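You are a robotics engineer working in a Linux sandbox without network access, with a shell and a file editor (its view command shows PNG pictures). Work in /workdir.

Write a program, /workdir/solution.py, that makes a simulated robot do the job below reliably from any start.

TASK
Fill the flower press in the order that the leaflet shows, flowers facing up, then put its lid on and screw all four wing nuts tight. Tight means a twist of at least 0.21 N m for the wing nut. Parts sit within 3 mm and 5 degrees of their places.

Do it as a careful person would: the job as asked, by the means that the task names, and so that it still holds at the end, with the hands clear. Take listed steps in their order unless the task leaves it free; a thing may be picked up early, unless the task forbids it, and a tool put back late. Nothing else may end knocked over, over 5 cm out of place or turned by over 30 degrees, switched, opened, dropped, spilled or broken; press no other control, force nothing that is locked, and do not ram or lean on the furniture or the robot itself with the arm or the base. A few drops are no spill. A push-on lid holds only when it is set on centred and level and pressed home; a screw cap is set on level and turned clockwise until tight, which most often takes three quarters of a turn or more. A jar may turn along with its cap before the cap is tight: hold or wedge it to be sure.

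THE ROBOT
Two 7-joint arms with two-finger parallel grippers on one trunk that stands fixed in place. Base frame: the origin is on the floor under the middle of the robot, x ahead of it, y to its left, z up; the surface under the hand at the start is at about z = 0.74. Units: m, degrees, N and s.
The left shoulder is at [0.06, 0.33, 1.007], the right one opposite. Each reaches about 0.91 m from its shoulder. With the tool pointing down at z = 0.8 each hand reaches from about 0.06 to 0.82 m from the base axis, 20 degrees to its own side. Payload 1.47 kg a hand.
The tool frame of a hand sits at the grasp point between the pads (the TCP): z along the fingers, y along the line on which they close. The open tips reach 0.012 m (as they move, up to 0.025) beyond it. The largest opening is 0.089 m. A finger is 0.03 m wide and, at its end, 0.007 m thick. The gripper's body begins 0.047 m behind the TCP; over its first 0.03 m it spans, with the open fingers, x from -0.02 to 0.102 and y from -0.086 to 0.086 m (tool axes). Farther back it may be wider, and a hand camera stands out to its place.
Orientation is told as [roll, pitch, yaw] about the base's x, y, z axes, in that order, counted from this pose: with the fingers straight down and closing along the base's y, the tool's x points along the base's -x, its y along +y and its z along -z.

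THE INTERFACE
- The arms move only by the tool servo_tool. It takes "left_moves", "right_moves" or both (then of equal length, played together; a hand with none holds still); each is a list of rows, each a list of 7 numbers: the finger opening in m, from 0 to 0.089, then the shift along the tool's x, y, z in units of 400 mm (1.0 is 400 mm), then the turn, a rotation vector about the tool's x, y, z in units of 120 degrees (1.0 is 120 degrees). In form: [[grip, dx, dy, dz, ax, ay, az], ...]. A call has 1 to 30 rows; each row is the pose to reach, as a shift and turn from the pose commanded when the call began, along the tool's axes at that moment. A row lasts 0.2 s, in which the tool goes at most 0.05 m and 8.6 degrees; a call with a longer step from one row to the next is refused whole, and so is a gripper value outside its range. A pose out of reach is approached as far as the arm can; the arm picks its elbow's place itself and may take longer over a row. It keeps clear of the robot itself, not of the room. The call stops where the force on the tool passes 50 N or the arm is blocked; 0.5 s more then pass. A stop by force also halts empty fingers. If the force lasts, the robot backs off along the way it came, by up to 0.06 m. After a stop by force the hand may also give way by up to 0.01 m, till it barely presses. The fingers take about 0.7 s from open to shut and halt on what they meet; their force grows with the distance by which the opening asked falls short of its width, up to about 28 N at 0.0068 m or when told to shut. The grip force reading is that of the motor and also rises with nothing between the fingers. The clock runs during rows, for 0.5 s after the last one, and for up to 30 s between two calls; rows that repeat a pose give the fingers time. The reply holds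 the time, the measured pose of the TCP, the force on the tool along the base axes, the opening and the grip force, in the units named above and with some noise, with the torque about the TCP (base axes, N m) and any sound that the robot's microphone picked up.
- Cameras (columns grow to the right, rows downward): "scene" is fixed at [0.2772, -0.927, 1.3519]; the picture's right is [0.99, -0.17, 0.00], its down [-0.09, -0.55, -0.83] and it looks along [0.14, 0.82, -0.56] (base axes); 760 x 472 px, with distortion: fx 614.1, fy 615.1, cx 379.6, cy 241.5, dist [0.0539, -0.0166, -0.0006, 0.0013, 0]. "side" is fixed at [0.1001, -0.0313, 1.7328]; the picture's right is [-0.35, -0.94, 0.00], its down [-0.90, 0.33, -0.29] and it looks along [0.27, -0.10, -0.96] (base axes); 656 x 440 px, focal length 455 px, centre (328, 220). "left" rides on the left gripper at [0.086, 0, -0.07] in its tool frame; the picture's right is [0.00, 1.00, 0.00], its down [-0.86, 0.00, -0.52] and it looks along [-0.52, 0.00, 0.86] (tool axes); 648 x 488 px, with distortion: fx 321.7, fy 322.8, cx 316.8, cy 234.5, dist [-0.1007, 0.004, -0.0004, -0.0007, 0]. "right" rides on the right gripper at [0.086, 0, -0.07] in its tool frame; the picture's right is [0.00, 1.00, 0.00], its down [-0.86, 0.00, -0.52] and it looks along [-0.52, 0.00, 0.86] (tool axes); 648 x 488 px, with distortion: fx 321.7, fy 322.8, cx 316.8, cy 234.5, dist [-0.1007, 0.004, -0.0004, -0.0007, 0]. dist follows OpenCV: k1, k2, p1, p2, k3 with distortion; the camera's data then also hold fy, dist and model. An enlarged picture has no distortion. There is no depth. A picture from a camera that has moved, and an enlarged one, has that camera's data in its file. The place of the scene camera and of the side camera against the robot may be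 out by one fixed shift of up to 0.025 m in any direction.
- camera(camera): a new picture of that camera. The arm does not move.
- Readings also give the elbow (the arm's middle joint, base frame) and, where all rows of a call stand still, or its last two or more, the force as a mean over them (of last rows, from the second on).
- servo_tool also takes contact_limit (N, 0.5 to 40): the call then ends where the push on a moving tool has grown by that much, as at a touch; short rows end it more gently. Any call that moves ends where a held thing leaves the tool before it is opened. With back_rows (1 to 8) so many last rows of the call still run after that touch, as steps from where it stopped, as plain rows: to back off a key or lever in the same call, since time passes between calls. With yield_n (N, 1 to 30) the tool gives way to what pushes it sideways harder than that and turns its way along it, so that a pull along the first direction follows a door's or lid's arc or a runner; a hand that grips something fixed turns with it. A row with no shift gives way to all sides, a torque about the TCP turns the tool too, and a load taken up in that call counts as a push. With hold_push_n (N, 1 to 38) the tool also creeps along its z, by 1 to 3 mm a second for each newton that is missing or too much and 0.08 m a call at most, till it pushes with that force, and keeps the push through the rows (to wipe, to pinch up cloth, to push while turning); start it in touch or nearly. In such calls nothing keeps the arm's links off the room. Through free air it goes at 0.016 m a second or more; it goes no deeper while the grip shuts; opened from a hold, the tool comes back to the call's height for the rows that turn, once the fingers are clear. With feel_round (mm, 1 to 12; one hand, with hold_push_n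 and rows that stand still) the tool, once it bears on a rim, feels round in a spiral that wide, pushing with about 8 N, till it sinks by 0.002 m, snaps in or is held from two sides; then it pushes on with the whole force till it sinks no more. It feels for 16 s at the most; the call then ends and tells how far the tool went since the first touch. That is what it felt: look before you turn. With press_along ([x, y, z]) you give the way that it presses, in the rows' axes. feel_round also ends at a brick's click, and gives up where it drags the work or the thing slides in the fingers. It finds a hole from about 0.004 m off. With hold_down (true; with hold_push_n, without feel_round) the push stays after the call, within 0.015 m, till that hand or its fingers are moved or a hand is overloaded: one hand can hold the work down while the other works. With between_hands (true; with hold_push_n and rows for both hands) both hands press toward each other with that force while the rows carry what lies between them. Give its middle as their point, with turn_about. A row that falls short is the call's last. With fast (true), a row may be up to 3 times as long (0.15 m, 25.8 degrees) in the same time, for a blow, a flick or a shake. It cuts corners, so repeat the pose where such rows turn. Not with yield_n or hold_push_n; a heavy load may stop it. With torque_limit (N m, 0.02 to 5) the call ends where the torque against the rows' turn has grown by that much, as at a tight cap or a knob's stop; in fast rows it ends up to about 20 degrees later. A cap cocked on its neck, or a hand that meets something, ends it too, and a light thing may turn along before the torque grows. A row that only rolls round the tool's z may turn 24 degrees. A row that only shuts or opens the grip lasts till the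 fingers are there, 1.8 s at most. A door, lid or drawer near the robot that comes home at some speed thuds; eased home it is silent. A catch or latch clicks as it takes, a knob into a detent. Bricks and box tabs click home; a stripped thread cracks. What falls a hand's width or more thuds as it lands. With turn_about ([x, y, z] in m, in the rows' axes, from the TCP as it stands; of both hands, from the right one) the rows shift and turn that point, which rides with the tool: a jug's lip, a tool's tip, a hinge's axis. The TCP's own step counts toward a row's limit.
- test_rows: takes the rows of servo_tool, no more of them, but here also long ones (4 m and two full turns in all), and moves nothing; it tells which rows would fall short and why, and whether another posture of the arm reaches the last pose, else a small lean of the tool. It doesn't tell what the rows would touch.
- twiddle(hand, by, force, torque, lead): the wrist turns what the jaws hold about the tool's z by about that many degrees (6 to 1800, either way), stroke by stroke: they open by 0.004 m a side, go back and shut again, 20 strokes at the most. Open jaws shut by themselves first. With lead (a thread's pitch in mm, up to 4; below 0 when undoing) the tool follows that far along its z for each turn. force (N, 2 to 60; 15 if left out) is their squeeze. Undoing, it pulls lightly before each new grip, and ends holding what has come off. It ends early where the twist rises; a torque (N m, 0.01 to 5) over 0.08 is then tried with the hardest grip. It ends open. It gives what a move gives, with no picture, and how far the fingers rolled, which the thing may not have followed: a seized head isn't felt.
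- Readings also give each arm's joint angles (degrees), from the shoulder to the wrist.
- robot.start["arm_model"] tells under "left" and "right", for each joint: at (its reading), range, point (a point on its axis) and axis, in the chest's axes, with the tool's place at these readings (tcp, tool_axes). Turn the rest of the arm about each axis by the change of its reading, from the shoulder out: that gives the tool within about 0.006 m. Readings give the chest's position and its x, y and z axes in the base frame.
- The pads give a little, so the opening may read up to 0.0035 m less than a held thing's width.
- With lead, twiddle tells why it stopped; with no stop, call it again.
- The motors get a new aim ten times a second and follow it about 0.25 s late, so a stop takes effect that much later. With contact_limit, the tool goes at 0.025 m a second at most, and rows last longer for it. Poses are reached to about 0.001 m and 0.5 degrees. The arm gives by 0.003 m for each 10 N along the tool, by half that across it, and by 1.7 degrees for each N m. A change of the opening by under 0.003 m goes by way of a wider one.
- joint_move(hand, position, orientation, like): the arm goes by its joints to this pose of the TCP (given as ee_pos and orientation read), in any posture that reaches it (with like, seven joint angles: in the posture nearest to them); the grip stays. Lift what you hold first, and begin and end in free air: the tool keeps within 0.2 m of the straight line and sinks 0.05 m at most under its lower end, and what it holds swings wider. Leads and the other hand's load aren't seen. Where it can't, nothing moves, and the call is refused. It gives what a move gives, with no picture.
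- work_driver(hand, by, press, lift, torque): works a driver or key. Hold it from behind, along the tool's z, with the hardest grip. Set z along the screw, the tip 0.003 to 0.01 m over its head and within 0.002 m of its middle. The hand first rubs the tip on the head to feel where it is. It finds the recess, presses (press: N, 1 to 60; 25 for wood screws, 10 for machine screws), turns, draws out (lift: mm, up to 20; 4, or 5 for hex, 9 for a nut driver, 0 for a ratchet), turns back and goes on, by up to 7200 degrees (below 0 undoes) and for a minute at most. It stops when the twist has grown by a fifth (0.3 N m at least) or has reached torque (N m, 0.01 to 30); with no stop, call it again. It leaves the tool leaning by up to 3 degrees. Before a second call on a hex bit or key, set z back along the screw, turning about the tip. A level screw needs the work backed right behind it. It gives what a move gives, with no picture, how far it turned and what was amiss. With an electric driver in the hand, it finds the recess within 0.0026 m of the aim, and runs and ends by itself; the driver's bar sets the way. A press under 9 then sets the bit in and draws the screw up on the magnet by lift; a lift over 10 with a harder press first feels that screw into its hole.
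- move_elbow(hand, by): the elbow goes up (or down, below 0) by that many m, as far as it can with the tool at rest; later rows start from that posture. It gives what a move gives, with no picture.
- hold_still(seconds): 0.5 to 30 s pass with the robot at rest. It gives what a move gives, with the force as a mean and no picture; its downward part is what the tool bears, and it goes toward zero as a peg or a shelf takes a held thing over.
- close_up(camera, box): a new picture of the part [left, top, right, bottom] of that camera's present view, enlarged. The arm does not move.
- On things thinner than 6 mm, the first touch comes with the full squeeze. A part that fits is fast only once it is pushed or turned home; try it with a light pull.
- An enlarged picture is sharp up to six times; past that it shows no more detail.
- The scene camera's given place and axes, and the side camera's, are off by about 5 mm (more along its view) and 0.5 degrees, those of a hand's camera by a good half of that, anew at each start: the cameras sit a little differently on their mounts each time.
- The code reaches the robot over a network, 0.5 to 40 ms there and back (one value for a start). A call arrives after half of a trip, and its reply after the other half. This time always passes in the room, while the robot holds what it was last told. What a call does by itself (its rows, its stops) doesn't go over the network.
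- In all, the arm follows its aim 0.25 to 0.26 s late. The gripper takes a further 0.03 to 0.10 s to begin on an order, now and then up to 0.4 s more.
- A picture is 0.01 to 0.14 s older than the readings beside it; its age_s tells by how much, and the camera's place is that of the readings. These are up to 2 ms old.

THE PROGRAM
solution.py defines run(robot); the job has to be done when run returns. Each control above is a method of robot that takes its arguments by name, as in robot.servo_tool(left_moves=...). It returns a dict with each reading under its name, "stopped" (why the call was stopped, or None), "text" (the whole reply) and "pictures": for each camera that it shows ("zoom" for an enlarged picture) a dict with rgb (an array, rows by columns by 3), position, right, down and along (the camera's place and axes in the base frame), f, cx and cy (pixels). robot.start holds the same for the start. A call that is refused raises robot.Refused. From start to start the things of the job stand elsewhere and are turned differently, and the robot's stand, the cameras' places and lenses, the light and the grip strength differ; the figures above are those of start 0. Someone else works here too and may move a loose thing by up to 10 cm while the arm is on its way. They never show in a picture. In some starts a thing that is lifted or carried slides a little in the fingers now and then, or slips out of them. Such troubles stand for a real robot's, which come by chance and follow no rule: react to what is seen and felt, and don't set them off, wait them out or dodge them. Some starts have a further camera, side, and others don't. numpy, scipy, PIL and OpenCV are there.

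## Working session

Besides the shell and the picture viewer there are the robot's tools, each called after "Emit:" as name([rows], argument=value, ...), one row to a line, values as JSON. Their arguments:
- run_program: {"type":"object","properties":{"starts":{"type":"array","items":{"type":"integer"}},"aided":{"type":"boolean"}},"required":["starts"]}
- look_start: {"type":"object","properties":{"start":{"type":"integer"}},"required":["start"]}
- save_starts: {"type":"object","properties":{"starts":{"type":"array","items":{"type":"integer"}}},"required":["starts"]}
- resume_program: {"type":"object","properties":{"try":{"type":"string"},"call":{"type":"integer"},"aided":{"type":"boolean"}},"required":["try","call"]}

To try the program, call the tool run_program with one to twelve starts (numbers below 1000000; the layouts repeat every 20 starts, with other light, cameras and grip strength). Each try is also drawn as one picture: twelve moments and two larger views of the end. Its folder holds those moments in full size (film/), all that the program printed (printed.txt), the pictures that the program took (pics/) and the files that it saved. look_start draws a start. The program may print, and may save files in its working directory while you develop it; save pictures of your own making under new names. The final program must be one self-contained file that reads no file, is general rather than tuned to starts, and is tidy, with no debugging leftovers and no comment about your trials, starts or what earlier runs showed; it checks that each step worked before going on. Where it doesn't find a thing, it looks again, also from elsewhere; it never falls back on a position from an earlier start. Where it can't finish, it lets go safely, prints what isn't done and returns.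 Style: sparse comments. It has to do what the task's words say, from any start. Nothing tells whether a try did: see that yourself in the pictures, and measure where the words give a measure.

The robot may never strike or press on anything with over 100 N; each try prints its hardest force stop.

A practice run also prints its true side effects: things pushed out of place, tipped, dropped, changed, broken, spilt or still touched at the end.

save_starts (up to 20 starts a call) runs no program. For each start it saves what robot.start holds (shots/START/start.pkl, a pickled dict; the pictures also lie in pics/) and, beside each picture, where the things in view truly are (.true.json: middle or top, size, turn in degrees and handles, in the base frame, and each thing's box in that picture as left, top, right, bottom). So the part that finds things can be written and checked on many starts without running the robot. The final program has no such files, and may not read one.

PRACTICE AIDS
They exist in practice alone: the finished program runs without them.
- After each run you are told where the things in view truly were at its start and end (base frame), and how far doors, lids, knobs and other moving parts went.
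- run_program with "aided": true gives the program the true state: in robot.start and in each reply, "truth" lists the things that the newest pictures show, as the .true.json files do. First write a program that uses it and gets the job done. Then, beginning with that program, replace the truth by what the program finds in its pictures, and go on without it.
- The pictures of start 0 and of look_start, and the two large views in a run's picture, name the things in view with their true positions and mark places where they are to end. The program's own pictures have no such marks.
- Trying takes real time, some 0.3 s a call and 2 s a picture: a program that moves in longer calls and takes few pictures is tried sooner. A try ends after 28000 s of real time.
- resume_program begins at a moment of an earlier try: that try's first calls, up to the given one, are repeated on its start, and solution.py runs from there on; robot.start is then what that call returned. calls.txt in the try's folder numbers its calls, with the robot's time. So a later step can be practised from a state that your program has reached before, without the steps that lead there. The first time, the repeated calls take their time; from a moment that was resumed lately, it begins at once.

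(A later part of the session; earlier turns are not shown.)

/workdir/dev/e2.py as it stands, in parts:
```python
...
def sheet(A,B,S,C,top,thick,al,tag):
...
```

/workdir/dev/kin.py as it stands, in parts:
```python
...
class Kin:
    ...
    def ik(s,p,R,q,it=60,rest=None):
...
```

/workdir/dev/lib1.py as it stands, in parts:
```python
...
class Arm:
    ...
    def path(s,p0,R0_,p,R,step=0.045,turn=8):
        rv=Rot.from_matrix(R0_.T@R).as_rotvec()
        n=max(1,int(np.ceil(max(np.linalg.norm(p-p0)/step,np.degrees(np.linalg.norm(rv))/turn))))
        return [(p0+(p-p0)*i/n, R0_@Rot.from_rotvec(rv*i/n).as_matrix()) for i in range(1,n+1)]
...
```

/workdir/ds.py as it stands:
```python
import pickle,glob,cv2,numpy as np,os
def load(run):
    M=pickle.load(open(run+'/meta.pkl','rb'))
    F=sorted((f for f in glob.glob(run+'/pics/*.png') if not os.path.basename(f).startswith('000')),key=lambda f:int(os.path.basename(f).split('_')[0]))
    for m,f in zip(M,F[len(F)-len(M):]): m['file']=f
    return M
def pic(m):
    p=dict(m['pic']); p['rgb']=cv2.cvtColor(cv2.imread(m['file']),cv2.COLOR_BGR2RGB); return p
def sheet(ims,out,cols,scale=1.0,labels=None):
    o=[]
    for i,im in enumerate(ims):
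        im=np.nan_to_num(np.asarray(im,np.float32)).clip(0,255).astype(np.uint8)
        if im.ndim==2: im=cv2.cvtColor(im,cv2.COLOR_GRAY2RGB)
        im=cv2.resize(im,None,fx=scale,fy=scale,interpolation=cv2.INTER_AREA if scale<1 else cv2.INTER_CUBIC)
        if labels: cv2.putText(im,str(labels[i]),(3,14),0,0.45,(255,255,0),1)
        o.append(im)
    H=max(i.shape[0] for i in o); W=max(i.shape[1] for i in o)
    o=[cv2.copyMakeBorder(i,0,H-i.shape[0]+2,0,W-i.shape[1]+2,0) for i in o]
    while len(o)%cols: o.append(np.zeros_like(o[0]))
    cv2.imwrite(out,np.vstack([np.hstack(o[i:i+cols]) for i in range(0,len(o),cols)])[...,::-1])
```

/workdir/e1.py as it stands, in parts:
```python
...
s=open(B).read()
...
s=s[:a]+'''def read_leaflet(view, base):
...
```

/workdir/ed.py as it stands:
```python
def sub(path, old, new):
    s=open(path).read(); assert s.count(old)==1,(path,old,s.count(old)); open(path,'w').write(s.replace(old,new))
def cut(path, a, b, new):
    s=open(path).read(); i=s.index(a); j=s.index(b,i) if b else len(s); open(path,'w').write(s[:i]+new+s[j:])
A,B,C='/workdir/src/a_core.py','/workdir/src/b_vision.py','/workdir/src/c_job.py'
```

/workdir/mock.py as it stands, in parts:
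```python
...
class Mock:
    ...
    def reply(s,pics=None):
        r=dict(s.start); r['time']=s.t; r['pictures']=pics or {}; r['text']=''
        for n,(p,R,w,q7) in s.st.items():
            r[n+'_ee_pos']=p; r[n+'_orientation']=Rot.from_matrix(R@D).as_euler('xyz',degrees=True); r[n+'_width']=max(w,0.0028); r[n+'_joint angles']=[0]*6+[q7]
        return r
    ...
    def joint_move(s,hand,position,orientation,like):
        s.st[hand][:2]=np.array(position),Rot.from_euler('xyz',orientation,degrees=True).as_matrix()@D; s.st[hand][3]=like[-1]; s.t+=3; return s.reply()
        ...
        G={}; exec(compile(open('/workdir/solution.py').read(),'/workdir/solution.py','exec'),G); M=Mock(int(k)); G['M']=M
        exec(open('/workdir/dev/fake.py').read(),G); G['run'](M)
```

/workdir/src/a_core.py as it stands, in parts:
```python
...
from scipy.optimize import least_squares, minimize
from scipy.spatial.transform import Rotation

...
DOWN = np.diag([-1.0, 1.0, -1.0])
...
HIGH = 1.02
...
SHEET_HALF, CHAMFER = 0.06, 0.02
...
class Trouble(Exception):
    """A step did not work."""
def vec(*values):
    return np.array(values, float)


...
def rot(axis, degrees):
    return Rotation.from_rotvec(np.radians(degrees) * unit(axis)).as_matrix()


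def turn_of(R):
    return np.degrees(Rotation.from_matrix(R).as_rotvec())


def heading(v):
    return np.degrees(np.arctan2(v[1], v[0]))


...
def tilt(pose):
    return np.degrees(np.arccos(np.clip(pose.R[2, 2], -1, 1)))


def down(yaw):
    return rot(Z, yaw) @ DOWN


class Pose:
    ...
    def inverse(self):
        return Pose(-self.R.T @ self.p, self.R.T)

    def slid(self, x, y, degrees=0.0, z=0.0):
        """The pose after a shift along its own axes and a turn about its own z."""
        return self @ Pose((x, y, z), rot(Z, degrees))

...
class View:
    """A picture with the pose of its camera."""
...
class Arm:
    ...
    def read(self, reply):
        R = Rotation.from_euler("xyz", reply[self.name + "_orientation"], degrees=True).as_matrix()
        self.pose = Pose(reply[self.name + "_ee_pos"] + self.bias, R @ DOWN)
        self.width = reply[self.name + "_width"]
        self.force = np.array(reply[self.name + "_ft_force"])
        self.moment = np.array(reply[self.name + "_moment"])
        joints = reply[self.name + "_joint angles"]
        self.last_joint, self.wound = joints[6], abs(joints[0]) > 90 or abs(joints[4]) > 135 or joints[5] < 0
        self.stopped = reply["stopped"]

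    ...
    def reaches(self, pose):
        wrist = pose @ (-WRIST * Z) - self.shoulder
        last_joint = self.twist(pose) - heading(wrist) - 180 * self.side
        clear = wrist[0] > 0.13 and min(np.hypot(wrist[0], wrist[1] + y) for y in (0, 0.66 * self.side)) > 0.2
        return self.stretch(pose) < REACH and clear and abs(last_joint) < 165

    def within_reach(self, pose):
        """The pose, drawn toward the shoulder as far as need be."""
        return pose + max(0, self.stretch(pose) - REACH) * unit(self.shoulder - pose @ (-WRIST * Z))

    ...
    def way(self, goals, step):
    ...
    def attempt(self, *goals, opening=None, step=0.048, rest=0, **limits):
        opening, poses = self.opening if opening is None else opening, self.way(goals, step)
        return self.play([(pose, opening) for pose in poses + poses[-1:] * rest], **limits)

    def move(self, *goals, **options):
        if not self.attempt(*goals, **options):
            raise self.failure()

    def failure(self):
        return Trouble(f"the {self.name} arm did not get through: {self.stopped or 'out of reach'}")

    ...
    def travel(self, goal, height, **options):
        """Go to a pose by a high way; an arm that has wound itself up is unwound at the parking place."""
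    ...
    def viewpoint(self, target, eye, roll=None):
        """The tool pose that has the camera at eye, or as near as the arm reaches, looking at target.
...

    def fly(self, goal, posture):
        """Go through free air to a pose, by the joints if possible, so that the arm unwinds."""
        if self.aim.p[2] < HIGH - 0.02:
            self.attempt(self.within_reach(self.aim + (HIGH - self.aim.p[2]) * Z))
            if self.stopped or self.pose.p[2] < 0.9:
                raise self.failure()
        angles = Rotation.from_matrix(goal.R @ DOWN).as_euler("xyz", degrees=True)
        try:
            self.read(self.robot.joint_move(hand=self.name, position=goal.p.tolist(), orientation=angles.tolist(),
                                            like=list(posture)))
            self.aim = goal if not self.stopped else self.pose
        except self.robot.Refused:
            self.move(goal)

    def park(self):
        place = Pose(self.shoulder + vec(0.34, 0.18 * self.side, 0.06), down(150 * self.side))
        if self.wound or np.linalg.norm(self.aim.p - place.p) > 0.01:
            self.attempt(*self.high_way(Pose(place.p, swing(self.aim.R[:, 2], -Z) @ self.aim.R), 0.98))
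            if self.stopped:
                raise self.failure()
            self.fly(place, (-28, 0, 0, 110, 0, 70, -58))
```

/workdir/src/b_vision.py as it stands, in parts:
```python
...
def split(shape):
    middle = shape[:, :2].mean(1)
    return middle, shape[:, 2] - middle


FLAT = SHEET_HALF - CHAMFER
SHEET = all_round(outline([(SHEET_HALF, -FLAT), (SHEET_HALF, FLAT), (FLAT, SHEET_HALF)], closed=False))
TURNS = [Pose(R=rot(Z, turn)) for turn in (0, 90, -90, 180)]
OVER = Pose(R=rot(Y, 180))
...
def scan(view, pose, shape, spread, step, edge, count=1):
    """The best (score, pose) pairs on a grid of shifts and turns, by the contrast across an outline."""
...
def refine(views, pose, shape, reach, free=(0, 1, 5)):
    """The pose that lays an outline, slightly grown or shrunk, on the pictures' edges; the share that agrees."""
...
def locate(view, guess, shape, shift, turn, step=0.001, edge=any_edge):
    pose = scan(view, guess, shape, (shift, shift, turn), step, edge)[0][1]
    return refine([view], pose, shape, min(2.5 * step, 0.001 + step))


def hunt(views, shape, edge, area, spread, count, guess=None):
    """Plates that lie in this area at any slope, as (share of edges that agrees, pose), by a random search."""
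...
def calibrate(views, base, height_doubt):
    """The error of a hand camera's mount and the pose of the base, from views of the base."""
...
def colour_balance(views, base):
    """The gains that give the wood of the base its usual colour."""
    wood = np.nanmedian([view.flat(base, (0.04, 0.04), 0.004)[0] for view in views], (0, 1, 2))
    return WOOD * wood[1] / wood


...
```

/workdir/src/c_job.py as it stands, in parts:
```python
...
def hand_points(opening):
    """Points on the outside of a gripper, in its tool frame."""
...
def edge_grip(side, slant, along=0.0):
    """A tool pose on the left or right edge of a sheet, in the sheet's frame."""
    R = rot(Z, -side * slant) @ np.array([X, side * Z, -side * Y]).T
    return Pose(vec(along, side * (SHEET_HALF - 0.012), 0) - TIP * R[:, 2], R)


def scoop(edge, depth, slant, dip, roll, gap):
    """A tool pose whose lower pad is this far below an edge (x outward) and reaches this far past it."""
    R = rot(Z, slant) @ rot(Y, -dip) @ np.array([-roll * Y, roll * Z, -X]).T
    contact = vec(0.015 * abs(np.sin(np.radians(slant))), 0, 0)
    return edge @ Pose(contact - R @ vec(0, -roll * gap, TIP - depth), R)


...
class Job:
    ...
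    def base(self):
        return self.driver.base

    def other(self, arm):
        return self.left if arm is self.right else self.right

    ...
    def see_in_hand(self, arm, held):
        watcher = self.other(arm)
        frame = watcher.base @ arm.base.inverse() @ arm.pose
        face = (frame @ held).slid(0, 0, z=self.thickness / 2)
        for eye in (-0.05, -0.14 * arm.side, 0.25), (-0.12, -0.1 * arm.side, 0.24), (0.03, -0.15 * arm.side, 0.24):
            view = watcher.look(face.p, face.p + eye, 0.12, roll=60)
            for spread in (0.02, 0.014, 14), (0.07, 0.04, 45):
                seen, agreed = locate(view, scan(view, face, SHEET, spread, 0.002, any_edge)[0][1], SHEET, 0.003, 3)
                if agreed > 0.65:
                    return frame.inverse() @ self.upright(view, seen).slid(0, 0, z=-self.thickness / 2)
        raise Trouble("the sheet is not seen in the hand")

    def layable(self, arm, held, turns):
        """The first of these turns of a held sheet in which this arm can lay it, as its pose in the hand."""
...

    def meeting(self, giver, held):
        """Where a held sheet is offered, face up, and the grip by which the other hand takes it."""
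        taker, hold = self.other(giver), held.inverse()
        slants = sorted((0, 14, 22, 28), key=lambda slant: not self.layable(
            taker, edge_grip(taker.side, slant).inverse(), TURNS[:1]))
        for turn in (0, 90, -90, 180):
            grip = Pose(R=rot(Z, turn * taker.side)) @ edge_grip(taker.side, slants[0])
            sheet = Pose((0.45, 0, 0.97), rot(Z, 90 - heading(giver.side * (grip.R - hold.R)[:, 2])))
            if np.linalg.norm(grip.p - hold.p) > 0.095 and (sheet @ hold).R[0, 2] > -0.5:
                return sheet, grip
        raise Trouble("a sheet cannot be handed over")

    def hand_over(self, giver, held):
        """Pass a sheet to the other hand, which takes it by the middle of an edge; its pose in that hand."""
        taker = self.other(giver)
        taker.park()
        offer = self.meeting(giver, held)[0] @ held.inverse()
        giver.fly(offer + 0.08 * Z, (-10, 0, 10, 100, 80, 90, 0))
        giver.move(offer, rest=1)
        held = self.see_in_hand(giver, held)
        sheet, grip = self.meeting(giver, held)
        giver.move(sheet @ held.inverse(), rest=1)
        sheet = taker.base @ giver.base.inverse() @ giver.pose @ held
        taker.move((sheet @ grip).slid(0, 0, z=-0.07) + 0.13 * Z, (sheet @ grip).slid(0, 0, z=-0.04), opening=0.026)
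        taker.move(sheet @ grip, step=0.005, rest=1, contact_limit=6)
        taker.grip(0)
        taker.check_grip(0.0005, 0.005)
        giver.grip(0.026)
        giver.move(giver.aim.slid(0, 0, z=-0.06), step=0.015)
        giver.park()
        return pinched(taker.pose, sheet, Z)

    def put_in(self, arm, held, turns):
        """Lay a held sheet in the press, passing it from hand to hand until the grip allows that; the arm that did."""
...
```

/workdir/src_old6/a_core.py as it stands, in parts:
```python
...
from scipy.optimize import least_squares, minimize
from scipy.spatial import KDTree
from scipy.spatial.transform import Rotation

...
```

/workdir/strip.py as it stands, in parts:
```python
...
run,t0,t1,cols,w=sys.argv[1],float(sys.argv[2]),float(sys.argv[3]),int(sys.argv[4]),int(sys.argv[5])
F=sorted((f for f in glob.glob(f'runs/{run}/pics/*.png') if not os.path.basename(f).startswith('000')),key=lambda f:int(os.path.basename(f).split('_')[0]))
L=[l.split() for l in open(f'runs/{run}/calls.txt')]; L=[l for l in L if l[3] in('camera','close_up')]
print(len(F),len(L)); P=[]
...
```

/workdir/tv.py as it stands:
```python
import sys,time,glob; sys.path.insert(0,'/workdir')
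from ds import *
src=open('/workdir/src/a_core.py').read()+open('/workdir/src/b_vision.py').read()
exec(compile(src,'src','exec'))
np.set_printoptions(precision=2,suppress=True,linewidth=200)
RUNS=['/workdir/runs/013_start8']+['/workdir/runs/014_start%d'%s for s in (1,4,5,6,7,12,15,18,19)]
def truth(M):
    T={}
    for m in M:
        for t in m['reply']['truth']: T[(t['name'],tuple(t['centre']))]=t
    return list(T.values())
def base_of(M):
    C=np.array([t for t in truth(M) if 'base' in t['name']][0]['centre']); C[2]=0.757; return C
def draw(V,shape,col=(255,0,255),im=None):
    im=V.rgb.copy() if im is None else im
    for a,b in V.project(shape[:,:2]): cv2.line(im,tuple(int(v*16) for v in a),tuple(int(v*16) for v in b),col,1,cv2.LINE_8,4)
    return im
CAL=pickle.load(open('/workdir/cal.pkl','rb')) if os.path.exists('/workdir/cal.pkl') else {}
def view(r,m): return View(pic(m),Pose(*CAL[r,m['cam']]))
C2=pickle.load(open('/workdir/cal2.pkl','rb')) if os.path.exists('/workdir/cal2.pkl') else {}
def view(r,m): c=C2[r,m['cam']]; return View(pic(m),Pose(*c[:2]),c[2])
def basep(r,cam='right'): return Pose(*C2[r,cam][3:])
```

View /workdir/runs/037_start261/film.png

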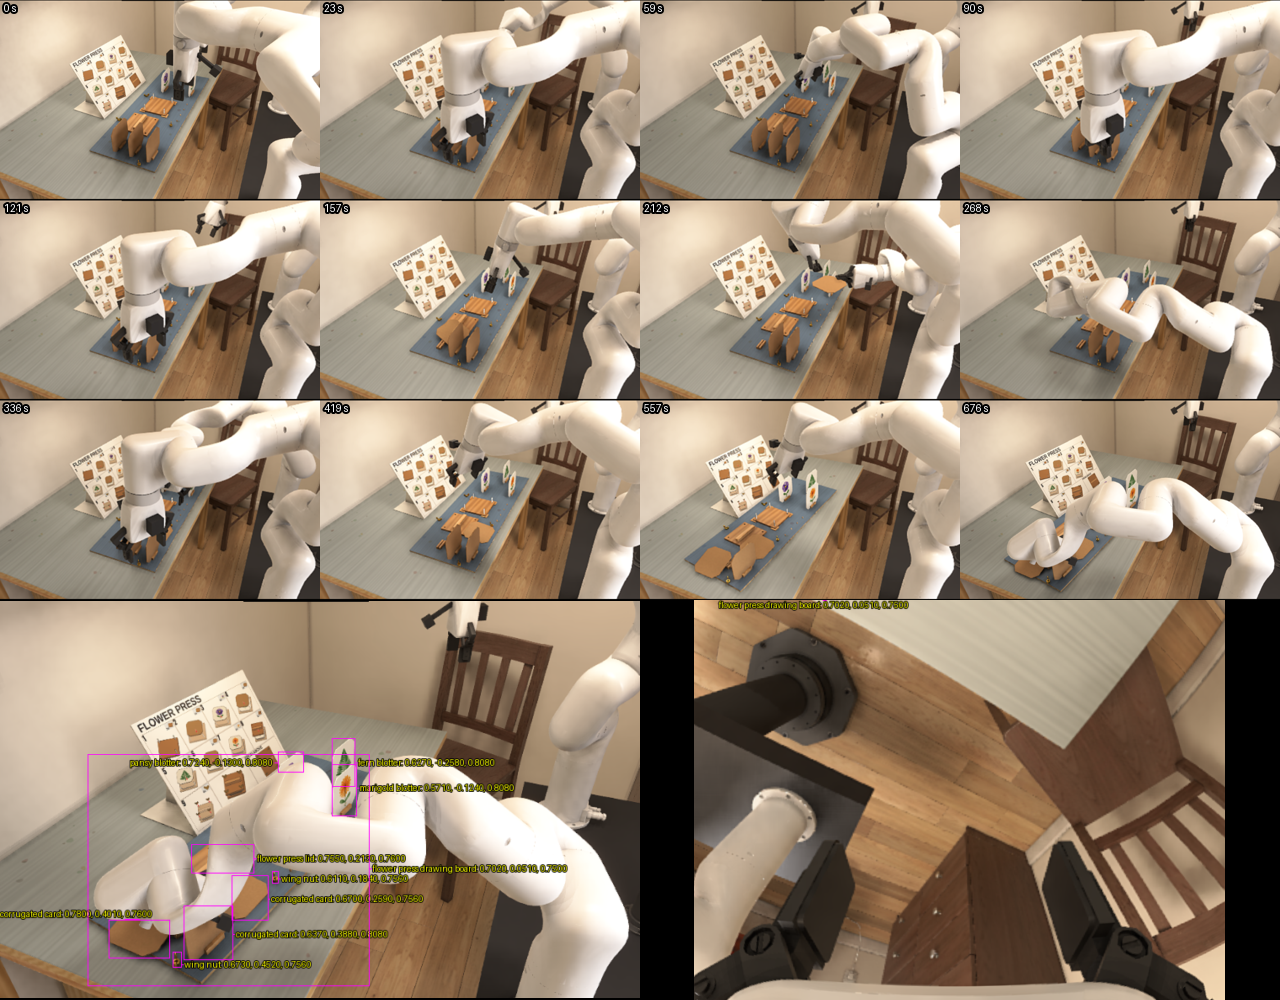

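```bash
cd /workdir && cp final_036.py solution.py; cp -r src src_old14
grep -H -E ' (drag|rub) \(|LOOSE|press z' runs/0{27,28,29,30,31,32,33}_*/log.txt | grep -B2 -A2 -E ' (drag|rub) \(' | sed -E 's#runs/##; s#/log.txt: *# #' | cut -c1-175 | head -70; grep -c 'REFUSED joint' runs/03[1235]_*/log.txt | grep -v ':0'; grep -h UNW runs/030*/log.txt | awk '{print $2}' | sort | uniq -c; python3 -c "
import pickle;s=pickle.load(open('shots/1/start.pkl','rb'));print(s['arm_model']['left']); print(s['arm_model'].keys())"
```

```text
027_start126 LOOSE rel [  48. -213.    6.] yaw 23 tilt 11 | truth pans 47,-214,6 y-157 t11
027_start127 press z 794.7 -> 793.5 xy [ 0.4806 -0.0349] F [0.  0.  0.6] [-2.3 -0.7  2.4] M [0.11 0.   0.07]
027_start127 #118 t267 drag (P(-6.4,-6.3,3.0|0.0,0.0,0.1) P(0.0,0.0,3.0|0.0,0.0,0.0)) -> None
027_start129 LOOSE rel [-17. 282.  12.] yaw -6 tilt 6 | truth card -19,282,11 y-96 t6
027_start130 LOOSE rel [-1.  9. 25.] yaw 2 tilt 14 | truth card -2,9,23 y-87 t14
--
028_start157 press z 821.6 -> 821.0 xy [ 0.4267 -0.1809] F [-2.2 -3.8  5.4] [-0.6  0.   1.5] M [-0.18  0.03  0.06]
029_start160 press z 779.3 -> 779.1 xy [ 0.4797 -0.1872] F [-0.4 -0.6  1.1] [-0.1  0.6  2.8] M [-0.02  0.02 -0.05]
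029_start160 #89 t206 rub (right P(479.6,-186.9,784.7|9.3,179.8,0.0) P(479.7,-185.9,784.7|0.2,180.0,0.0) 0.07) -> None
029_start160 #89 t206 drag (P(-0.1,-0.9,3.0|0.0,0.0,-5.8) P(0.0,0.0,3.0|0.0,0.0,0.0)) -> None
029_start160 press z 779.2 -> 779.1 xy [ 0.4805 -0.1857] F [ 0.  -0.7  1.2] [-0.5  0.3  3.2] M [ 0.01  0.03 -0.03]
029_start160 #95 t226 rub (right P(479.4,-186.7,784.7|7.8,179.8,0.0) P(479.9,-185.7,784.7|0.1,180.0,0.0) 0.07) -> None
029_start160 #95 t226 drag (P(-0.5,-1.0,3.0|0.0,0.0,-4.9) P(0.0,0.0,3.0|0.0,0.0,0.0)) -> None
029_start160 press z 820.8 -> 820.8 xy [ 0.4263 -0.2389] F [0.3 0.5 0.6] [-0.2 -0.2  3.4] M [-0.01  0.02  0.02]
029_start160 press z 820.8 -> 819.9 xy [ 0.4262 -0.2392] F [-0.2 -0.2  3.4] [ 0.7 -1.   3.3] M [-0.01  0.04  0.05]
029_start160 press z 787.6 -> 786.5 xy [ 0.5121 -0.0771] F [-0.6  0.9  0.8] [ 0.9 -0.9  1.2] M [ 0.    0.   -0.01]
029_start160 #403 t830 rub (right P(482.5,-88.6,788.5|162.1,-78.3,0.0) P(510.3,-77.2,788.5|162.1,-78.3,0.0) 0) -> None
029_start160 press z 820.7 -> 820.6 xy [ 0.5328 -0.1332] F [-0.1  1.   0.2] [0.9 3.  3.2] M [0.07 0.   0.  ]
029_start160 press z 820.6 -> 819.8 xy [ 0.533 -0.133] F [0.9 3.  3.2] [0.3 2.5 3.2] M [-0.01  0.05 -0.01]
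--
029_start160 press z 820.9 -> 820.0 xy [ 0.532 -0.24 ] F [-0.6  2.3  3.4] [-0.2  1.9  3.6] M [0.   0.01 0.04]
029_start162 press z 788.9 -> 788.7 xy [ 0.5295 -0.1346] F [-0.3 -0.5  0.9] [ 0.6 -1.7  3.2] M [0.01 0.02 0.01]
029_start162 #213 t463 rub (right P(528.0,-135.4,794.6|9.5,-179.8,-0.0) P(529.0,-135.0,794.6|0.2,180.0,0.0) 0.07) -> None
029_start162 #213 t463 drag (P(-1.0,-0.4,13.0|0.0,0.0,6.2) P(0.0,0.0,13.0|0.0,0.0,0.0)) -> None
029_start162 press z 788.7 -> 788.6 xy [ 0.5296 -0.1352] F [0.3 0.  1.4] [0.5 1.2 2.9] M [ 0.01 -0.05  0.04]
029_start162 #219 t485 rub (right P(527.9,-135.2,794.6|9.2,-179.8,-0.0) P(529.1,-134.9,794.6|0.3,180.0,0.0) 0.07) -> None
029_start162 #219 t485 drag (P(-1.2,-0.3,13.0|0.0,0.0,6.0) P(0.0,0.0,13.0|0.0,0.0,0.0)) -> None
029_start162 press z 788.9 -> 788.5 xy [ 0.53   -0.1347] F [ 0.4 -0.3  0. ] [-0.9  0.   3.2] M [-0.02  0.06  0.08]
029_start162 #225 t508 rub (right P(528.0,-135.2,794.6|8.9,-179.8,-0.0) P(529.2,-134.8,794.6|0.3,180.0,0.0) 0.07) -> None
029_start162 #225 t508 drag (P(-1.1,-0.4,13.0|0.0,0.0,5.8) P(0.0,0.0,13.0|0.0,0.0,0.0)) -> None
029_start162 press z 788.9 -> 788.7 xy [ 0.5283 -0.1348] F [ 0.4 -0.5  1.4] [-0.6  0.3  2.6] M [-0.02  0.    0.07]
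029_start162 #231 t530 rub (right P(528.5,-135.6,794.6|8.6,-179.8,-0.0) P(529.0,-135.2,794.6|0.4,180.0,0.0) 0.07) -> None
029_start162 #231 t530 drag (P(-0.4,-0.4,13.0|0.0,0.0,5.7) P(0.0,0.0,13.0|0.0,0.0,0.0)) -> None
029_start162 press z 788.9 -> 788.6 xy [ 0.5293 -0.1338] F [ 0.3 -0.3  0.4] [-1.1 -0.2  2.3] M [-0.01  0.02  0.03]
029_start162 #264 t618 rub (right P(528.5,-135.2,794.6|8.6,-179.8,-0.0) P(529.2,-134.5,794.6|0.3,180.0,0.0) 0.07) -> None
029_start162 #264 t618 drag (P(-0.7,-0.8,13.0|0.0,0.0,5.7) P(0.0,0.0,13.0|0.0,0.0,0.0)) -> None
029_start162 press z 788.8 -> 788.6 xy [ 0.5292 -0.1331] F [ 0.  -0.1  0. ] [-0.3 -0.3  2.7] M [0.   0.02 0.04]
029_start162 #275 t654 rub (right P(528.5,-135.3,794.6|8.2,-179.8,-0.0) P(529.3,-134.6,794.6|0.4,180.0,0.0) 0.07) -> None
029_start162 #275 t654 drag (P(-0.8,-0.7,13.0|0.0,0.0,5.5) P(0.0,0.0,13.0|0.0,0.0,0.0)) -> None
029_start162 press z 788.7 -> 788.6 xy [ 0.5286 -0.1342] F [-0.6 -0.8  1.8] [ 0.6 -1.1  2.1] M [ 0.01 -0.01  0.05]
029_start162 #288 t692 rub (right P(528.0,-135.2,794.6|7.9,-179.8,-0.0) P(529.0,-134.6,794.6|0.4,180.0,0.0) 0.07) -> None
029_start162 #288 t692 drag (P(-1.0,-0.6,13.0|0.0,0.0,5.3) P(0.0,0.0,13.0|0.0,0.0,0.0)) -> None
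029_start162 press z 789.1 -> 788.7 xy [ 0.5291 -0.1335] F [ 0.7 -1.4  1. ] [-0.6 -0.8  3. ] M [0.02 0.03 0.06]
029_start162 #298 t727 rub (right P(527.9,-134.8,794.6|7.5,-179.8,-0.0) P(529.2,-134.3,794.6|0.5,180.0,0.0) 0.07) -> None
029_start162 #298 t727 drag (P(-1.3,-0.5,13.0|0.0,0.0,5.1) P(0.0,0.0,13.0|0.0,0.0,0.0)) -> None
029_start162 press z 788.8 -> 788.6 xy [ 0.5288 -0.1334] F [-0.3  0.1  1.7] [ 0.1 -0.1  3.3] M [ 0.02 -0.02  0.08]
029_start162 #330 t810 rub (right P(528.0,-134.9,794.6|7.4,-179.8,-0.0) P(529.2,-134.3,794.6|0.5,180.0,0.0) 0.07) -> None
029_start162 #330 t810 drag (P(-1.2,-0.6,13.0|0.0,0.0,5.0) P(0.0,0.0,13.0|0.0,0.0,0.0)) -> None
029_start162 press z 788.9 -> 788.6 xy [ 0.5292 -0.1342] F [ 0.3 -0.7  0. ] [ 0.9 -0.6  3.1] M [0.01 0.01 0.06]
029_start162 #341 t847 rub (right P(528.8,-134.4,794.6|7.2,-179.9,-0.0) P(529.4,-134.4,794.6|0.5,180.0,0.0) 0.07) -> None
029_start162 #341 t847 drag (P(-0.6,-0.1,13.0|0.0,0.0,4.9) P(0.0,0.0,13.0|0.0,0.0,0.0)) -> None
029_start162 press z 788.8 -> 788.4 xy [ 0.5292 -0.1338] F [ 0.1 -0.3  1.6] [-0.1  0.1  2.8] M [-0.01  0.04  0.06]
029_start162 #351 t883 rub (right P(527.8,-135.2,794.6|6.9,-179.9,-0.0) P(528.8,-134.7,794.6|0.5,180.0,0.0) 0.07) -> None
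029_start162 #351 t883 drag (P(-1.0,-0.5,13.0|0.0,0.0,4.7) P(0.0,0.0,13.0|0.0,0.0,0.0)) -> None
029_start162 press z 788.7 -> 788.6 xy [ 0.5288 -0.1339] F [0.7 0.9 0.9] [0.4 0.9 3. ] M [-0.01  0.04  0.06]
029_start162 #363 t922 rub (right P(528.7,-134.2,794.6|6.7,-179.9,-0.0) P(528.9,-134.5,794.6|0.6,180.0,0.0) 0.07) -> None
029_start162 #363 t922 drag (P(-0.3,0.2,13.0|0.0,0.0,4.6) P(0.0,0.0,13.0|0.0,0.0,0.0)) -> None
029_start162 press z 788.7 -> 788.5 xy [ 0.5287 -0.1343] F [0.4 0.1 0.8] [ 0.3 -0.5  3.8] M [ 0.01 -0.01  0.05]
029_start162 #396 t1007 rub (right P(527.9,-134.6,794.6|6.4,-179.9,-0.0) P(529.0,-134.3,794.6|0.6,180.0,0.0) 0.07) -> None
029_start162 #396 t1007 drag (P(-1.0,-0.3,13.0|0.0,0.0,4.4) P(0.0,0.0,13.0|0.0,0.0,0.0)) -> None
029_start162 press z 823.8 -> 823.7 xy [ 0.5295 -0.1348] F [ 0.5 -0.1  0.5] [-1.7 -0.7  7.9] M [-0.02  0.12 -0.02]
029_start162 press z 820.7 -> 820.7 xy [ 0.4752 -0.1868] F [0.2 0.5 0.7] [-1.4 -0.4  2.4] M [0.03 0.04 0.02]
029_start162 press z 820.7 -> 819.9 xy [ 0.4754 -0.1874] F [-1.4 -0.4  2.4] [-0.1 -0.9  3.6] M [0.   0.05 0.03]
029_start162 press z 790.1 -> 779.5 xy [ 0.5619 -0.247 ] F [-0.5 -0.4  1. ] [ 0.2  0.  -0.4] M [-0.01 -0.03  0.  ]
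029_start162 #590 t1397 rub (right P(533.9,-259.4,789.6|144.1,-107.9,0.0) P(561.7,-248.1,789.6|144.1,-107.9,0.0) 0) -> None
029_start162 press z 820.3 -> 820.3 xy [ 0.5818 -0.0814] F [0.3 0.8 0.1] [-1.2 -1.2  3.8] M [ 0.04  0.14 -0.02]
029_start162 press z 820.3 -> 819.8 xy [ 0.5821 -0.0818] F [-1.2 -1.2  3.8] [-1.6 -1.3  4.1] M [-0.04  0.09  0.03]
--
029_start162 press z 819.9 -> 819.0 xy [ 0.5827 -0.188 ] F [-2.4 -0.2  3.8] [-1.7 -1.1  3.8] M [0.02 0.07 0.03]
029_start164 press z 786.1 -> 785.7 xy [ 0.5789 -0.1342] F [-0.2 -1.3 -0.2] [0.4 0.4 3.8] M [-0.03  0.02 -0.07]
runs/031_start209/log.txt:1
runs/032_start101/log.txt:1
runs/032_start112/log.txt:1
runs/032_start113/log.txt:1
runs/032_start115/log.txt:1
runs/032_start118/log.txt:1
runs/033_start213/log.txt:1
runs/033_start218/log.txt:1
     25 direct
{'at': [54.96, -31.54, -40.32, 127.91, -20.25, 77.94, -156.5], 'range': [[-175.0, 175.0], [-116.0, 118.0], [-175.0, 175.0], [-3.0, 181.0], [-175.0, 175.0], [-95.0, 178.0], [-175.0, 175.0]], 'point': [[0.06, 0.33, 0.0], [0.06, 0.33, 0.0], [-0.028, 0.4555, 0.2497], [0.0194, 0.4471, 0.2707], [0.3512, 0.3321, 0.2702], [0.3512, 0.3321, 0.2702], [0.4209, 0.3018, 0.1732]], 'axis': [[0.0, 0.0, -1.0], [0.8188, 0.5741, 0.0], [0.3003, -0.4283, -0.8523], [0.3077, 0.8892, -0.3385], [-0.8968, 0.3899, 0.2089], [0.3987, 0.9171, -0.0001], [0.0, 0.0001, 1.0]], 'slides': [False, False, False, False, False, False, False], 'tcp': [0.4209, 0.3018, 0.0234], 'tool_axes': [[-1.0, -0.0001, 0.0], [-0.0001, 1.0, -0.0001], [0.0, -0.0001, -1.0]]}
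dict_keys(['left', 'right'])
```

```bash
cd /workdir && cat > fv.py <<'E'
from tv import *
import json
def finalviews(run):
    F=sorted((f for f in glob.glob(f'runs/{run}/pics/*.png') if not os.path.basename(f).startswith('000')),key=lambda f:int(os.path.basename(f).split('_')[0]))
    L=[l.split() for l in open(f'runs/{run}/calls.txt')]; L=[int(l[0]) for l in L if l[3] in('camera','close_up')]
    def get(n):
        f=F[L.index(n)]; p=json.load(open(f[:-4]+'.json')); p['rgb']=cv2.imread(f)[...,::-1]; return p
    return L,get
E
cat > /tmp/t.py <<'E'
import sys; sys.path.insert(0,'/workdir')
from fv import *
L,get=finalviews('036_start261'); print(L[:14]); print({k:v for k,v in get(L[4]).items() if k!='rgb'})
V=[View(get(n)) for n in L[3:7]]; mount,base=calibrate(V,Pose((.63,-.085,.757)),0.2); bal=colour_balance(V,base)
W=[View(get(n),mount,bal) for n in (398,400,402)]
for a,p in hunt(W,SHEET,white_edge,Pose((.45,0,.96)),0.03,20000)[:2]: print(a,p.p*1000,tilt(p),p.yaw,p.R[:,2])
a,p=hunt(W,SHEET,white_edge,Pose((.45,0,.96)),0.03,20000)[0]
P=[]
for v in W:
    face=Pose((.45,0,.971),rot(Z,p.yaw))
    s,ag=locate(v,scan(v,face,SHEET,(0.07,0.04,45),0.002,any_edge)[0][1],SHEET,0.003,3); print(ag,s.p*1000,s.yaw)
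    q,ag=refine([v],s,SHEET,0.004,range(6)); print('  6dof',ag,q.p*1000,tilt(q))
    P.append(draw(v,s@SHEET))
sheet(P,'v/a.png',3,.7)
E
python3 /tmp/t.py
```

```text
[4, 8, 10, 12, 14, 16, 18, 25, 27, 29, 31, 38, 42, 45]
{'position': [0.6082, -0.2087, 1.0474], 'right': [0.9914, -0.1289, 0.02], 'down': [-0.1221, -0.971, -0.2056], 'along': [0.046, 0.2014, -0.9784], 'f': 729.9, 'cx': 330.3, 'cy': 395.7, 'age_s': 0.041}
0.6969696969696969 [453.87   0.41 968.36] 4.346934878571254 55.04657741229547 [ 0.02 -0.07  1.  ]
0.22727272727272727 [452.39 -10.31 985.69] 12.318487793624204 66.97240735038292 [ 0.18 -0.11  0.98]
0.6136363636363636 [452.56  -0.49 971.  ] 54.772605646888124
  6dof 0.9772727272727273 [453.7   -0.19 969.6 ] 4.346509219346403
0.5454545454545454 [451.94  -0.79 971.  ] 55.3386607775218
  6dof 0.9772727272727273 [453.3   -0.01 969.32] 4.3460711627270685
0.4090909090909091 [457.4   -5.05 971.  ] 51.09762431837362
  6dof 0.9772727272727273 [454.71  -0.22 961.89] 9.956892210550045
```

```bash
cd /workdir && python3 - <<'E'
from ed import *
sub(A,'from scipy.spatial.transform import Rotation','from scipy.spatial import KDTree\nfrom scipy.spatial.transform import Rotation')
sub(A,'''        joints = reply[self.name + "_joint angles"]
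''','''        self.joints = joints = reply[self.name + "_joint angles"]
''')
cut(A,'    def fly(self, goal, posture):','    def park(self):','''    def pose_at(self, joints):
        model = self.robot.start["arm_model"][self.name]
        pose = Pose(self.robot.start["chest position"])
        for turn, point, axis in zip(np.subtract(joints, model["at"]), model["point"], model["axis"]):
            pose = pose @ Pose(point, rot(vec(*axis), turn)) @ Pose(point).inverse()
        return pose @ Pose(model["tcp"], np.transpose(model["tool_axes"]))

    def by_joints(self, goal, posture):
        """Go to a pose in the posture nearest to this one; False if the robot finds no way."""
        angles = Rotation.from_matrix(goal.R @ DOWN).as_euler("xyz", degrees=True)
        try:
            self.read(self.robot.joint_move(hand=self.name, position=goal.p.tolist(), orientation=angles.tolist(),
                                            like=vec(*posture).tolist()))
        except self.robot.Refused:
            return False
        self.aim = Pose(self.pose.p if self.stopped else goal.p, self.pose.R)
        return True

    def fly(self, goal, posture):
        """Go through free air to a pose, by the joints if possible, so that the arm unwinds."""
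        if self.aim.p[2] < HIGH - 0.02:
            self.attempt(self.within_reach(self.aim + (HIGH - self.aim.p[2]) * Z))
            if self.stopped or self.pose.p[2] < 0.9:
                raise self.failure()
        for joints in np.linspace(self.joints, posture, 5)[1:]:
            if self.by_joints(goal, posture):
                return
            if self.wound and self.pose_at(joints).p[2] > 0.95:
                self.by_joints(self.pose_at(joints), joints)
        self.move(goal)

''')
sub(A,'''        self.aim = Pose(self.pose.p if self.stopped else goal.p, self.pose.R)
''','''        self.aim = self.pose if self.stopped else goal
''')
sub(A,'''Pose(model["tcp"], np.transpose(model["tool_axes"]))''','''Pose(model["tcp"], Rotation.from_matrix(model["tool_axes"]).as_matrix().T)''')
sub(C,'''                if agreed > 0.65:
                    return frame.inverse()''','''                if 0.35 < agreed <= 0.65:
                    drooping, better = refine([view], seen, SHEET, 0.004, range(6))
                    seen, agreed = drooping, better - 0.2
                if agreed > 0.65:
                    return frame.inverse()''')
cut(C,'    def meeting(self, giver, held):','        taker.move(sheet @ grip, step=0.005','''    def meeting(self, giver, held):
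        """The pose in which a held sheet is offered, and the grip by which the other hand takes it."""
        taker, hold = self.other(giver), held.inverse()
        grips = [edge_grip(taker.side, slant) for slant in (0, 14, 22, 28)]
        best = min(grips, key=lambda grip: not self.layable(taker, grip.inverse(), TURNS[:1]))
        body = KDTree(hold @ hand_points(0.026))
        for grip in [best] + [Pose(R=rot(Z, turn * taker.side)) @ grips[0] for turn in (90, -90, 180)]:
            if np.linalg.norm(grip.p - hold.p) < 0.095 or body.query(grip @ hand_points(0.026))[0].min() < 0.03:
                continue
            level = rot(Z, 90 - heading(giver.side * (grip.R - hold.R)[:, 2]))
            # The sheet slopes so that both hands point downward, which keeps their wrists off the trunk.
            for slope, back in itertools.product((80, 50, 120), (0.02, 0.07, 0.11)):
                sheet = Pose(self.base.p + (-back, 0, 0.2), rot(Y, slope * (level @ grip.R)[0, 2]) @ level)
                if all(arm.reaches(sheet @ tool.slid(0, 0, z=-0.06)) for arm, tool in ((giver, hold), (taker, grip))):
                    return sheet, grip
        raise Trouble("a sheet cannot be handed over")

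    def hand_over(self, giver, held):
        """Pass a sheet to the other hand, which takes it by the middle of an edge; its pose in that hand."""
        taker = self.other(giver)
        taker.park()
        shown = Pose(self.base.p + (-0.02, 0, 0.2), rot(Z, -90 * giver.side - heading(held.R[2]))) @ held.inverse()
        giver.fly(shown + 0.08 * Z, (-10, 0, 10, 100, 80, 90, 0))
        giver.move(shown, rest=1)
        held = self.see_in_hand(giver, held)
        sheet, grip = self.meeting(giver, held)
        taker.move(taker.within_reach(sheet @ grip.slid(0, 0, z=-0.08) + 0.06 * Z), opening=0.026)
        giver.move(sheet @ held.inverse(), rest=1)
        sheet = taker.base @ giver.base.inverse() @ giver.pose @ held
        taker.move(sheet @ grip.slid(0, 0, z=-0.04))
''')
sub(C,'''        giver.move(giver.aim.slid(0, 0, z=-0.06), step=0.015)
''','''        giver.move(giver.aim.slid(0, 0, z=-0.05), step=0.015)
''')
E
cat > th1.py <<'E'
import sys,pickle,collections; sys.path.insert(0,'/workdir'); sys.path.insert(0,'/workdir/dev')
from kin import Kin
from mock import Mock
exec(open('src/a_core.py').read()+open('src/b_vision.py').read()+open('src/c_job.py').read())
M=Mock(1); K={n:Kin(M.start,n) for n in('left','right')}
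Q={}; ST={}
def play(s,steps,**k):
    for p,o in steps:
        q,ok=K[s.name].ik(p.p,p.R,Q[s.name],it=25); Q[s.name]=q; d=np.degrees(q)
        ST['q7']=max(ST['q7'],abs(d[6])); ST['q6']=min(ST['q6'],d[5]); ST['q5']=max(ST['q5'],abs(d[4])); ST['rows']+=1
        if not ok: raise Trouble('ik %s %s'%(s.name,np.round(d).astype(int)))
        s.aim=s.pose=p; s.opening=o
    upd(s); return True
def upd(s): s.joints=j=np.degrees(Q[s.name]); s.last_joint=j[6]; s.wound=abs(j[0])>90 or abs(j[4])>135 or j[5]<0
def by_joints(s,goal,posture):
    best=[]
    for q7 in(-120,0,120):
        q0=np.radians([*posture[:6],q7]); q,ok=K[s.name].ik(goal.p,goal.R,q0,rest=q0)
        if ok: best.append(q)
    if not best: return False
    Q[s.name]=min(best,key=lambda q:np.linalg.norm(q-np.radians(posture))); s.aim=s.pose=goal; upd(s); return True
Arm.play=play; Arm.by_joints=by_joints; Arm.check_grip=lambda *a:None
def see(s,arm,held):
    f=arm.pose@held; w=s.other(arm); w.travel(w.viewpoint(f.p,f.p+(-0.05,-0.14*arm.side,0.25),60),0.93); return held
Job.see_in_hand=see; Job.lay_sheet=lambda *a:True
_ho=Job.hand_over
def ho(s,*a): ST['n']+=1; return _ho(s,*a)
Job.hand_over=ho
rng=np.random.default_rng(int(sys.argv[1])); R=collections.Counter()
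job=Job(M); a=job.left; print(a.pose_at(a.joints).p,a.pose.p,turn_of(a.pose_at(a.joints).R.T@a.pose.R))
for it in range(int(sys.argv[2])):
    job=Job(M); ST.update(q7=0,q6=99,q5=0,n=0,rows=0)
    b=Pose((rng.choice([.43,.48,.53,.58,.63]),rng.choice([-.235,-.185,-.135,-.085,-.035]),.757))
    if b.p[0]>.6 and b.p[1]<-.2: continue
    for a in job.arms: Q[a.name]=np.radians(a.joints); a.base=b; a.park()
    job.driver=job.right; job.thickness=.002; job.stack=.003; job.standing=job.holders=[vec(*p,0) for p in[(-.12,.325),(-.045,.325),(-.0405,-.315),(-.1155,-.19)]]
    turn=rng.integers(8)*45; along=0 if turn%90 else rng.choice([0,.02,-.02,.035,-.035]); slant=rng.choice([0,0,15,-15,30,-30]); roll=rng.choice([1,-1]); arm=job.arms[rng.integers(2)]
    local=Pose(R=rot(Z,turn+1e-9)).slid((SHEET_HALF+FLAT)/2**.5 if turn%90 else SHEET_HALF,along)
    held=scoop(local,rng.choice([.012,.005]),slant+1e-9,1e-9,roll,0).inverse(); card=rng.random()<.4
    try: job.put_in(arm,held,TURNS+[OVER@t for t in TURNS] if card else TURNS[:1]); r='ok'
    except Trouble as e: r=str(e)
    R[r[:8],ST['n']]+=1
    if r!='ok' or ST['q6']<5 or ST['q7']>168 or ST['n']>3: print(b.p[:2],arm.name,turn,along,slant,roll,card,{k:int(v) for k,v in ST.items()},r)
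print(sorted(R.items()))
E
time python3 th1.py 0 120
```

```text
[0.42090394 0.30108604 1.03031332] [0.4208 0.3017 1.0304] [-0.03084606  0.011663   -0.03747376]Traceback (most recent call last):
  File "/workdir/th1.py", line 35, in <module>
    for a in job.arms: Q[a.name]=np.radians(a.joints); a.base=b; a.park()
                                                                 ~~~~~~^^
  File "<string>", line 355, in park
  File "<string>", line 230, in attempt
  File "/workdir/th1.py", line 11, in play
    if not ok: raise Trouble('ik %s %s'%(s.name,np.round(d).astype(int)))
               ^^^^^^^^^^^^^^^^^^^^^^^^^^^^^^^^^^^^^^^^^^^^^^^^^^^^^^^^^^
Trouble: ik right [  37  -35  -38  123  -20   86 -173]

real	0m0.511s
user	0m0.629s
sys	0m0.046s
```

```bash
cd /workdir && python3 - <<'E'
from ed import *
sub('th1.py',"a.base=b; a.park()","a.base=b; a.by_joints(Pose(a.shoulder+vec(.34,.18*a.side,.06),down(150*a.side)),(-28,0,0,110,0,70,-58))")
sub('dev/kin.py',"""            d=Ji@e
""","""            d=Ji@e
            sat=((q<=s.lim[:,0]+0.031)&(d<0))|((q>=s.lim[:,1]-0.031)&(d>0))
            if sat.any(): J=J*~sat; Ji=J.T@np.linalg.inv(J@J.T+1e-4*np.eye(6)); d=Ji@e
""")
E
time python3 th1.py 0 120
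```

```text
[0.42090394 0.30108604 1.03031332] [0.4208 0.3017 1.0304] [-0.03084606  0.011663   -0.03747376]
[ 0.63  -0.085] right 180 0.02 0 1 False {'q7': 169, 'q6': 26, 'q5': 98, 'n': 1, 'rows': 139} ok
[ 0.58  -0.035] left 180 0.035 -30 -1 False {'q7': 173, 'q6': 56, 'q5': 139, 'n': 1, 'rows': 108} ik left [-150 -109   30  131  123  176 -173]
[ 0.53  -0.135] right 135 0 0 1 False {'q7': 173, 'q6': 17, 'q5': 126, 'n': 3, 'rows': 300} ok
[ 0.63  -0.035] left 225 0 -30 -1 True {'q7': 173, 'q6': 77, 'q5': 173, 'n': 1, 'rows': 80} ik left [  76   89  -88  127  173  133 -173]
[ 0.48  -0.235] right 0 0.035 15 -1 False {'q7': 150, 'q6': 4, 'q5': 145, 'n': 2, 'rows': 190} ok
[ 0.43  -0.235] left 90 0.035 0 -1 False {'q7': 173, 'q6': 62, 'q5': 173, 'n': 1, 'rows': 72} ik left [ 131   84  -86  148  173  113 -173]
[ 0.48  -0.085] left 135 0 0 -1 False {'q7': 173, 'q6': 68, 'q5': 164, 'n': 1, 'rows': 107} ik left [  45  110 -136  145  135  176 -173]
[ 0.58  -0.185] left 270 -0.02 -30 -1 False {'q7': 173, 'q6': 13, 'q5': 130, 'n': 3, 'rows': 298} ok
[ 0.63  -0.035] left 135 0 0 -1 False {'q7': 173, 'q6': 70, 'q5': 162, 'n': 1, 'rows': 109} ik left [  20  111 -147  124  146  176 -173]
[ 0.48  -0.085] left 180 0.02 -30 -1 True {'q7': 173, 'q6': 53, 'q5': 143, 'n': 1, 'rows': 139} ok
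[ 0.43  -0.035] right 135 0 0 1 False {'q7': 173, 'q6': 57, 'q5': 139, 'n': 1, 'rows': 107} ik right [-124 -106   54  160  127  176 -173]
[ 0.48  -0.235] right 90 0.02 -30 -1 False {'q7': 150, 'q6': 4, 'q5': 145, 'n': 2, 'rows': 184} ok
[ 0.43  -0.235] left 0 -0.02 30 1 False {'q7': 161, 'q6': 3, 'q5': 171, 'n': 2, 'rows': 208} ok
[ 0.43  -0.235] right 135 0 -15 1 True {'q7': 167, 'q6': 3, 'q5': 171, 'n': 3, 'rows': 320} ok
[ 0.58  -0.085] left 270 -0.02 -15 -1 False {'q7': 170, 'q6': 26, 'q5': 105, 'n': 3, 'rows': 298} ok
[ 0.53  -0.235] left 225 0 -15 -1 False {'q7': 173, 'q6': 55, 'q5': 165, 'n': 1, 'rows': 101} ik left [  45  112 -144  140  131  176 -173]
[ 0.63  -0.035] left 180 0.035 -30 -1 False {'q7': 173, 'q6': 55, 'q5': 139, 'n': 1, 'rows': 107} ik left [  28  108 -150  128  124  176 -173]
[ 0.58  -0.085] left 90 -0.02 30 -1 False {'q7': 173, 'q6': 73, 'q5': 173, 'n': 1, 'rows': 80} ik left [  76   89  -86  116  173  122 -173]
[ 0.58  -0.185] left 135 0 0 -1 True {'q7': 173, 'q6': 59, 'q5': 163, 'n': 1, 'rows': 106} ik left [  30  112 -149  130  137  176 -173]
[ 0.43  -0.085] right 225 0 0 1 False {'q7': 173, 'q6': 27, 'q5': 122, 'n': 1, 'rows': 143} ok
[ 0.53  -0.235] left 225 0 30 -1 True {'q7': 173, 'q6': 5, 'q5': 127, 'n': 3, 'rows': 297} ok
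[ 0.53  -0.085] left 225 0 -30 -1 True {'q7': 173, 'q6': 76, 'q5': 173, 'n': 1, 'rows': 80} ik left [  99   88  -89  146  173  129 -173]
[ 0.58  -0.085] right 225 0 -15 1 False {'q7': 173, 'q6': 54, 'q5': 104, 'n': 1, 'rows': 82} ik right [ -65   15   61  132   83   63 -173]
[ 0.48  -0.085] left 225 0 -15 -1 False {'q7': 173, 'q6': 69, 'q5': 164, 'n': 1, 'rows': 106} ik left [-134 -111   44  147  136  176 -173]
[(('ik left ', 1), 11), (('ik right', 1), 2), (('ok', 0), 4), (('ok', 1), 62), (('ok', 2), 24), (('ok', 3), 12)]
real	0m24.176s
user	0m23.734s
sys	0m0.453s
```

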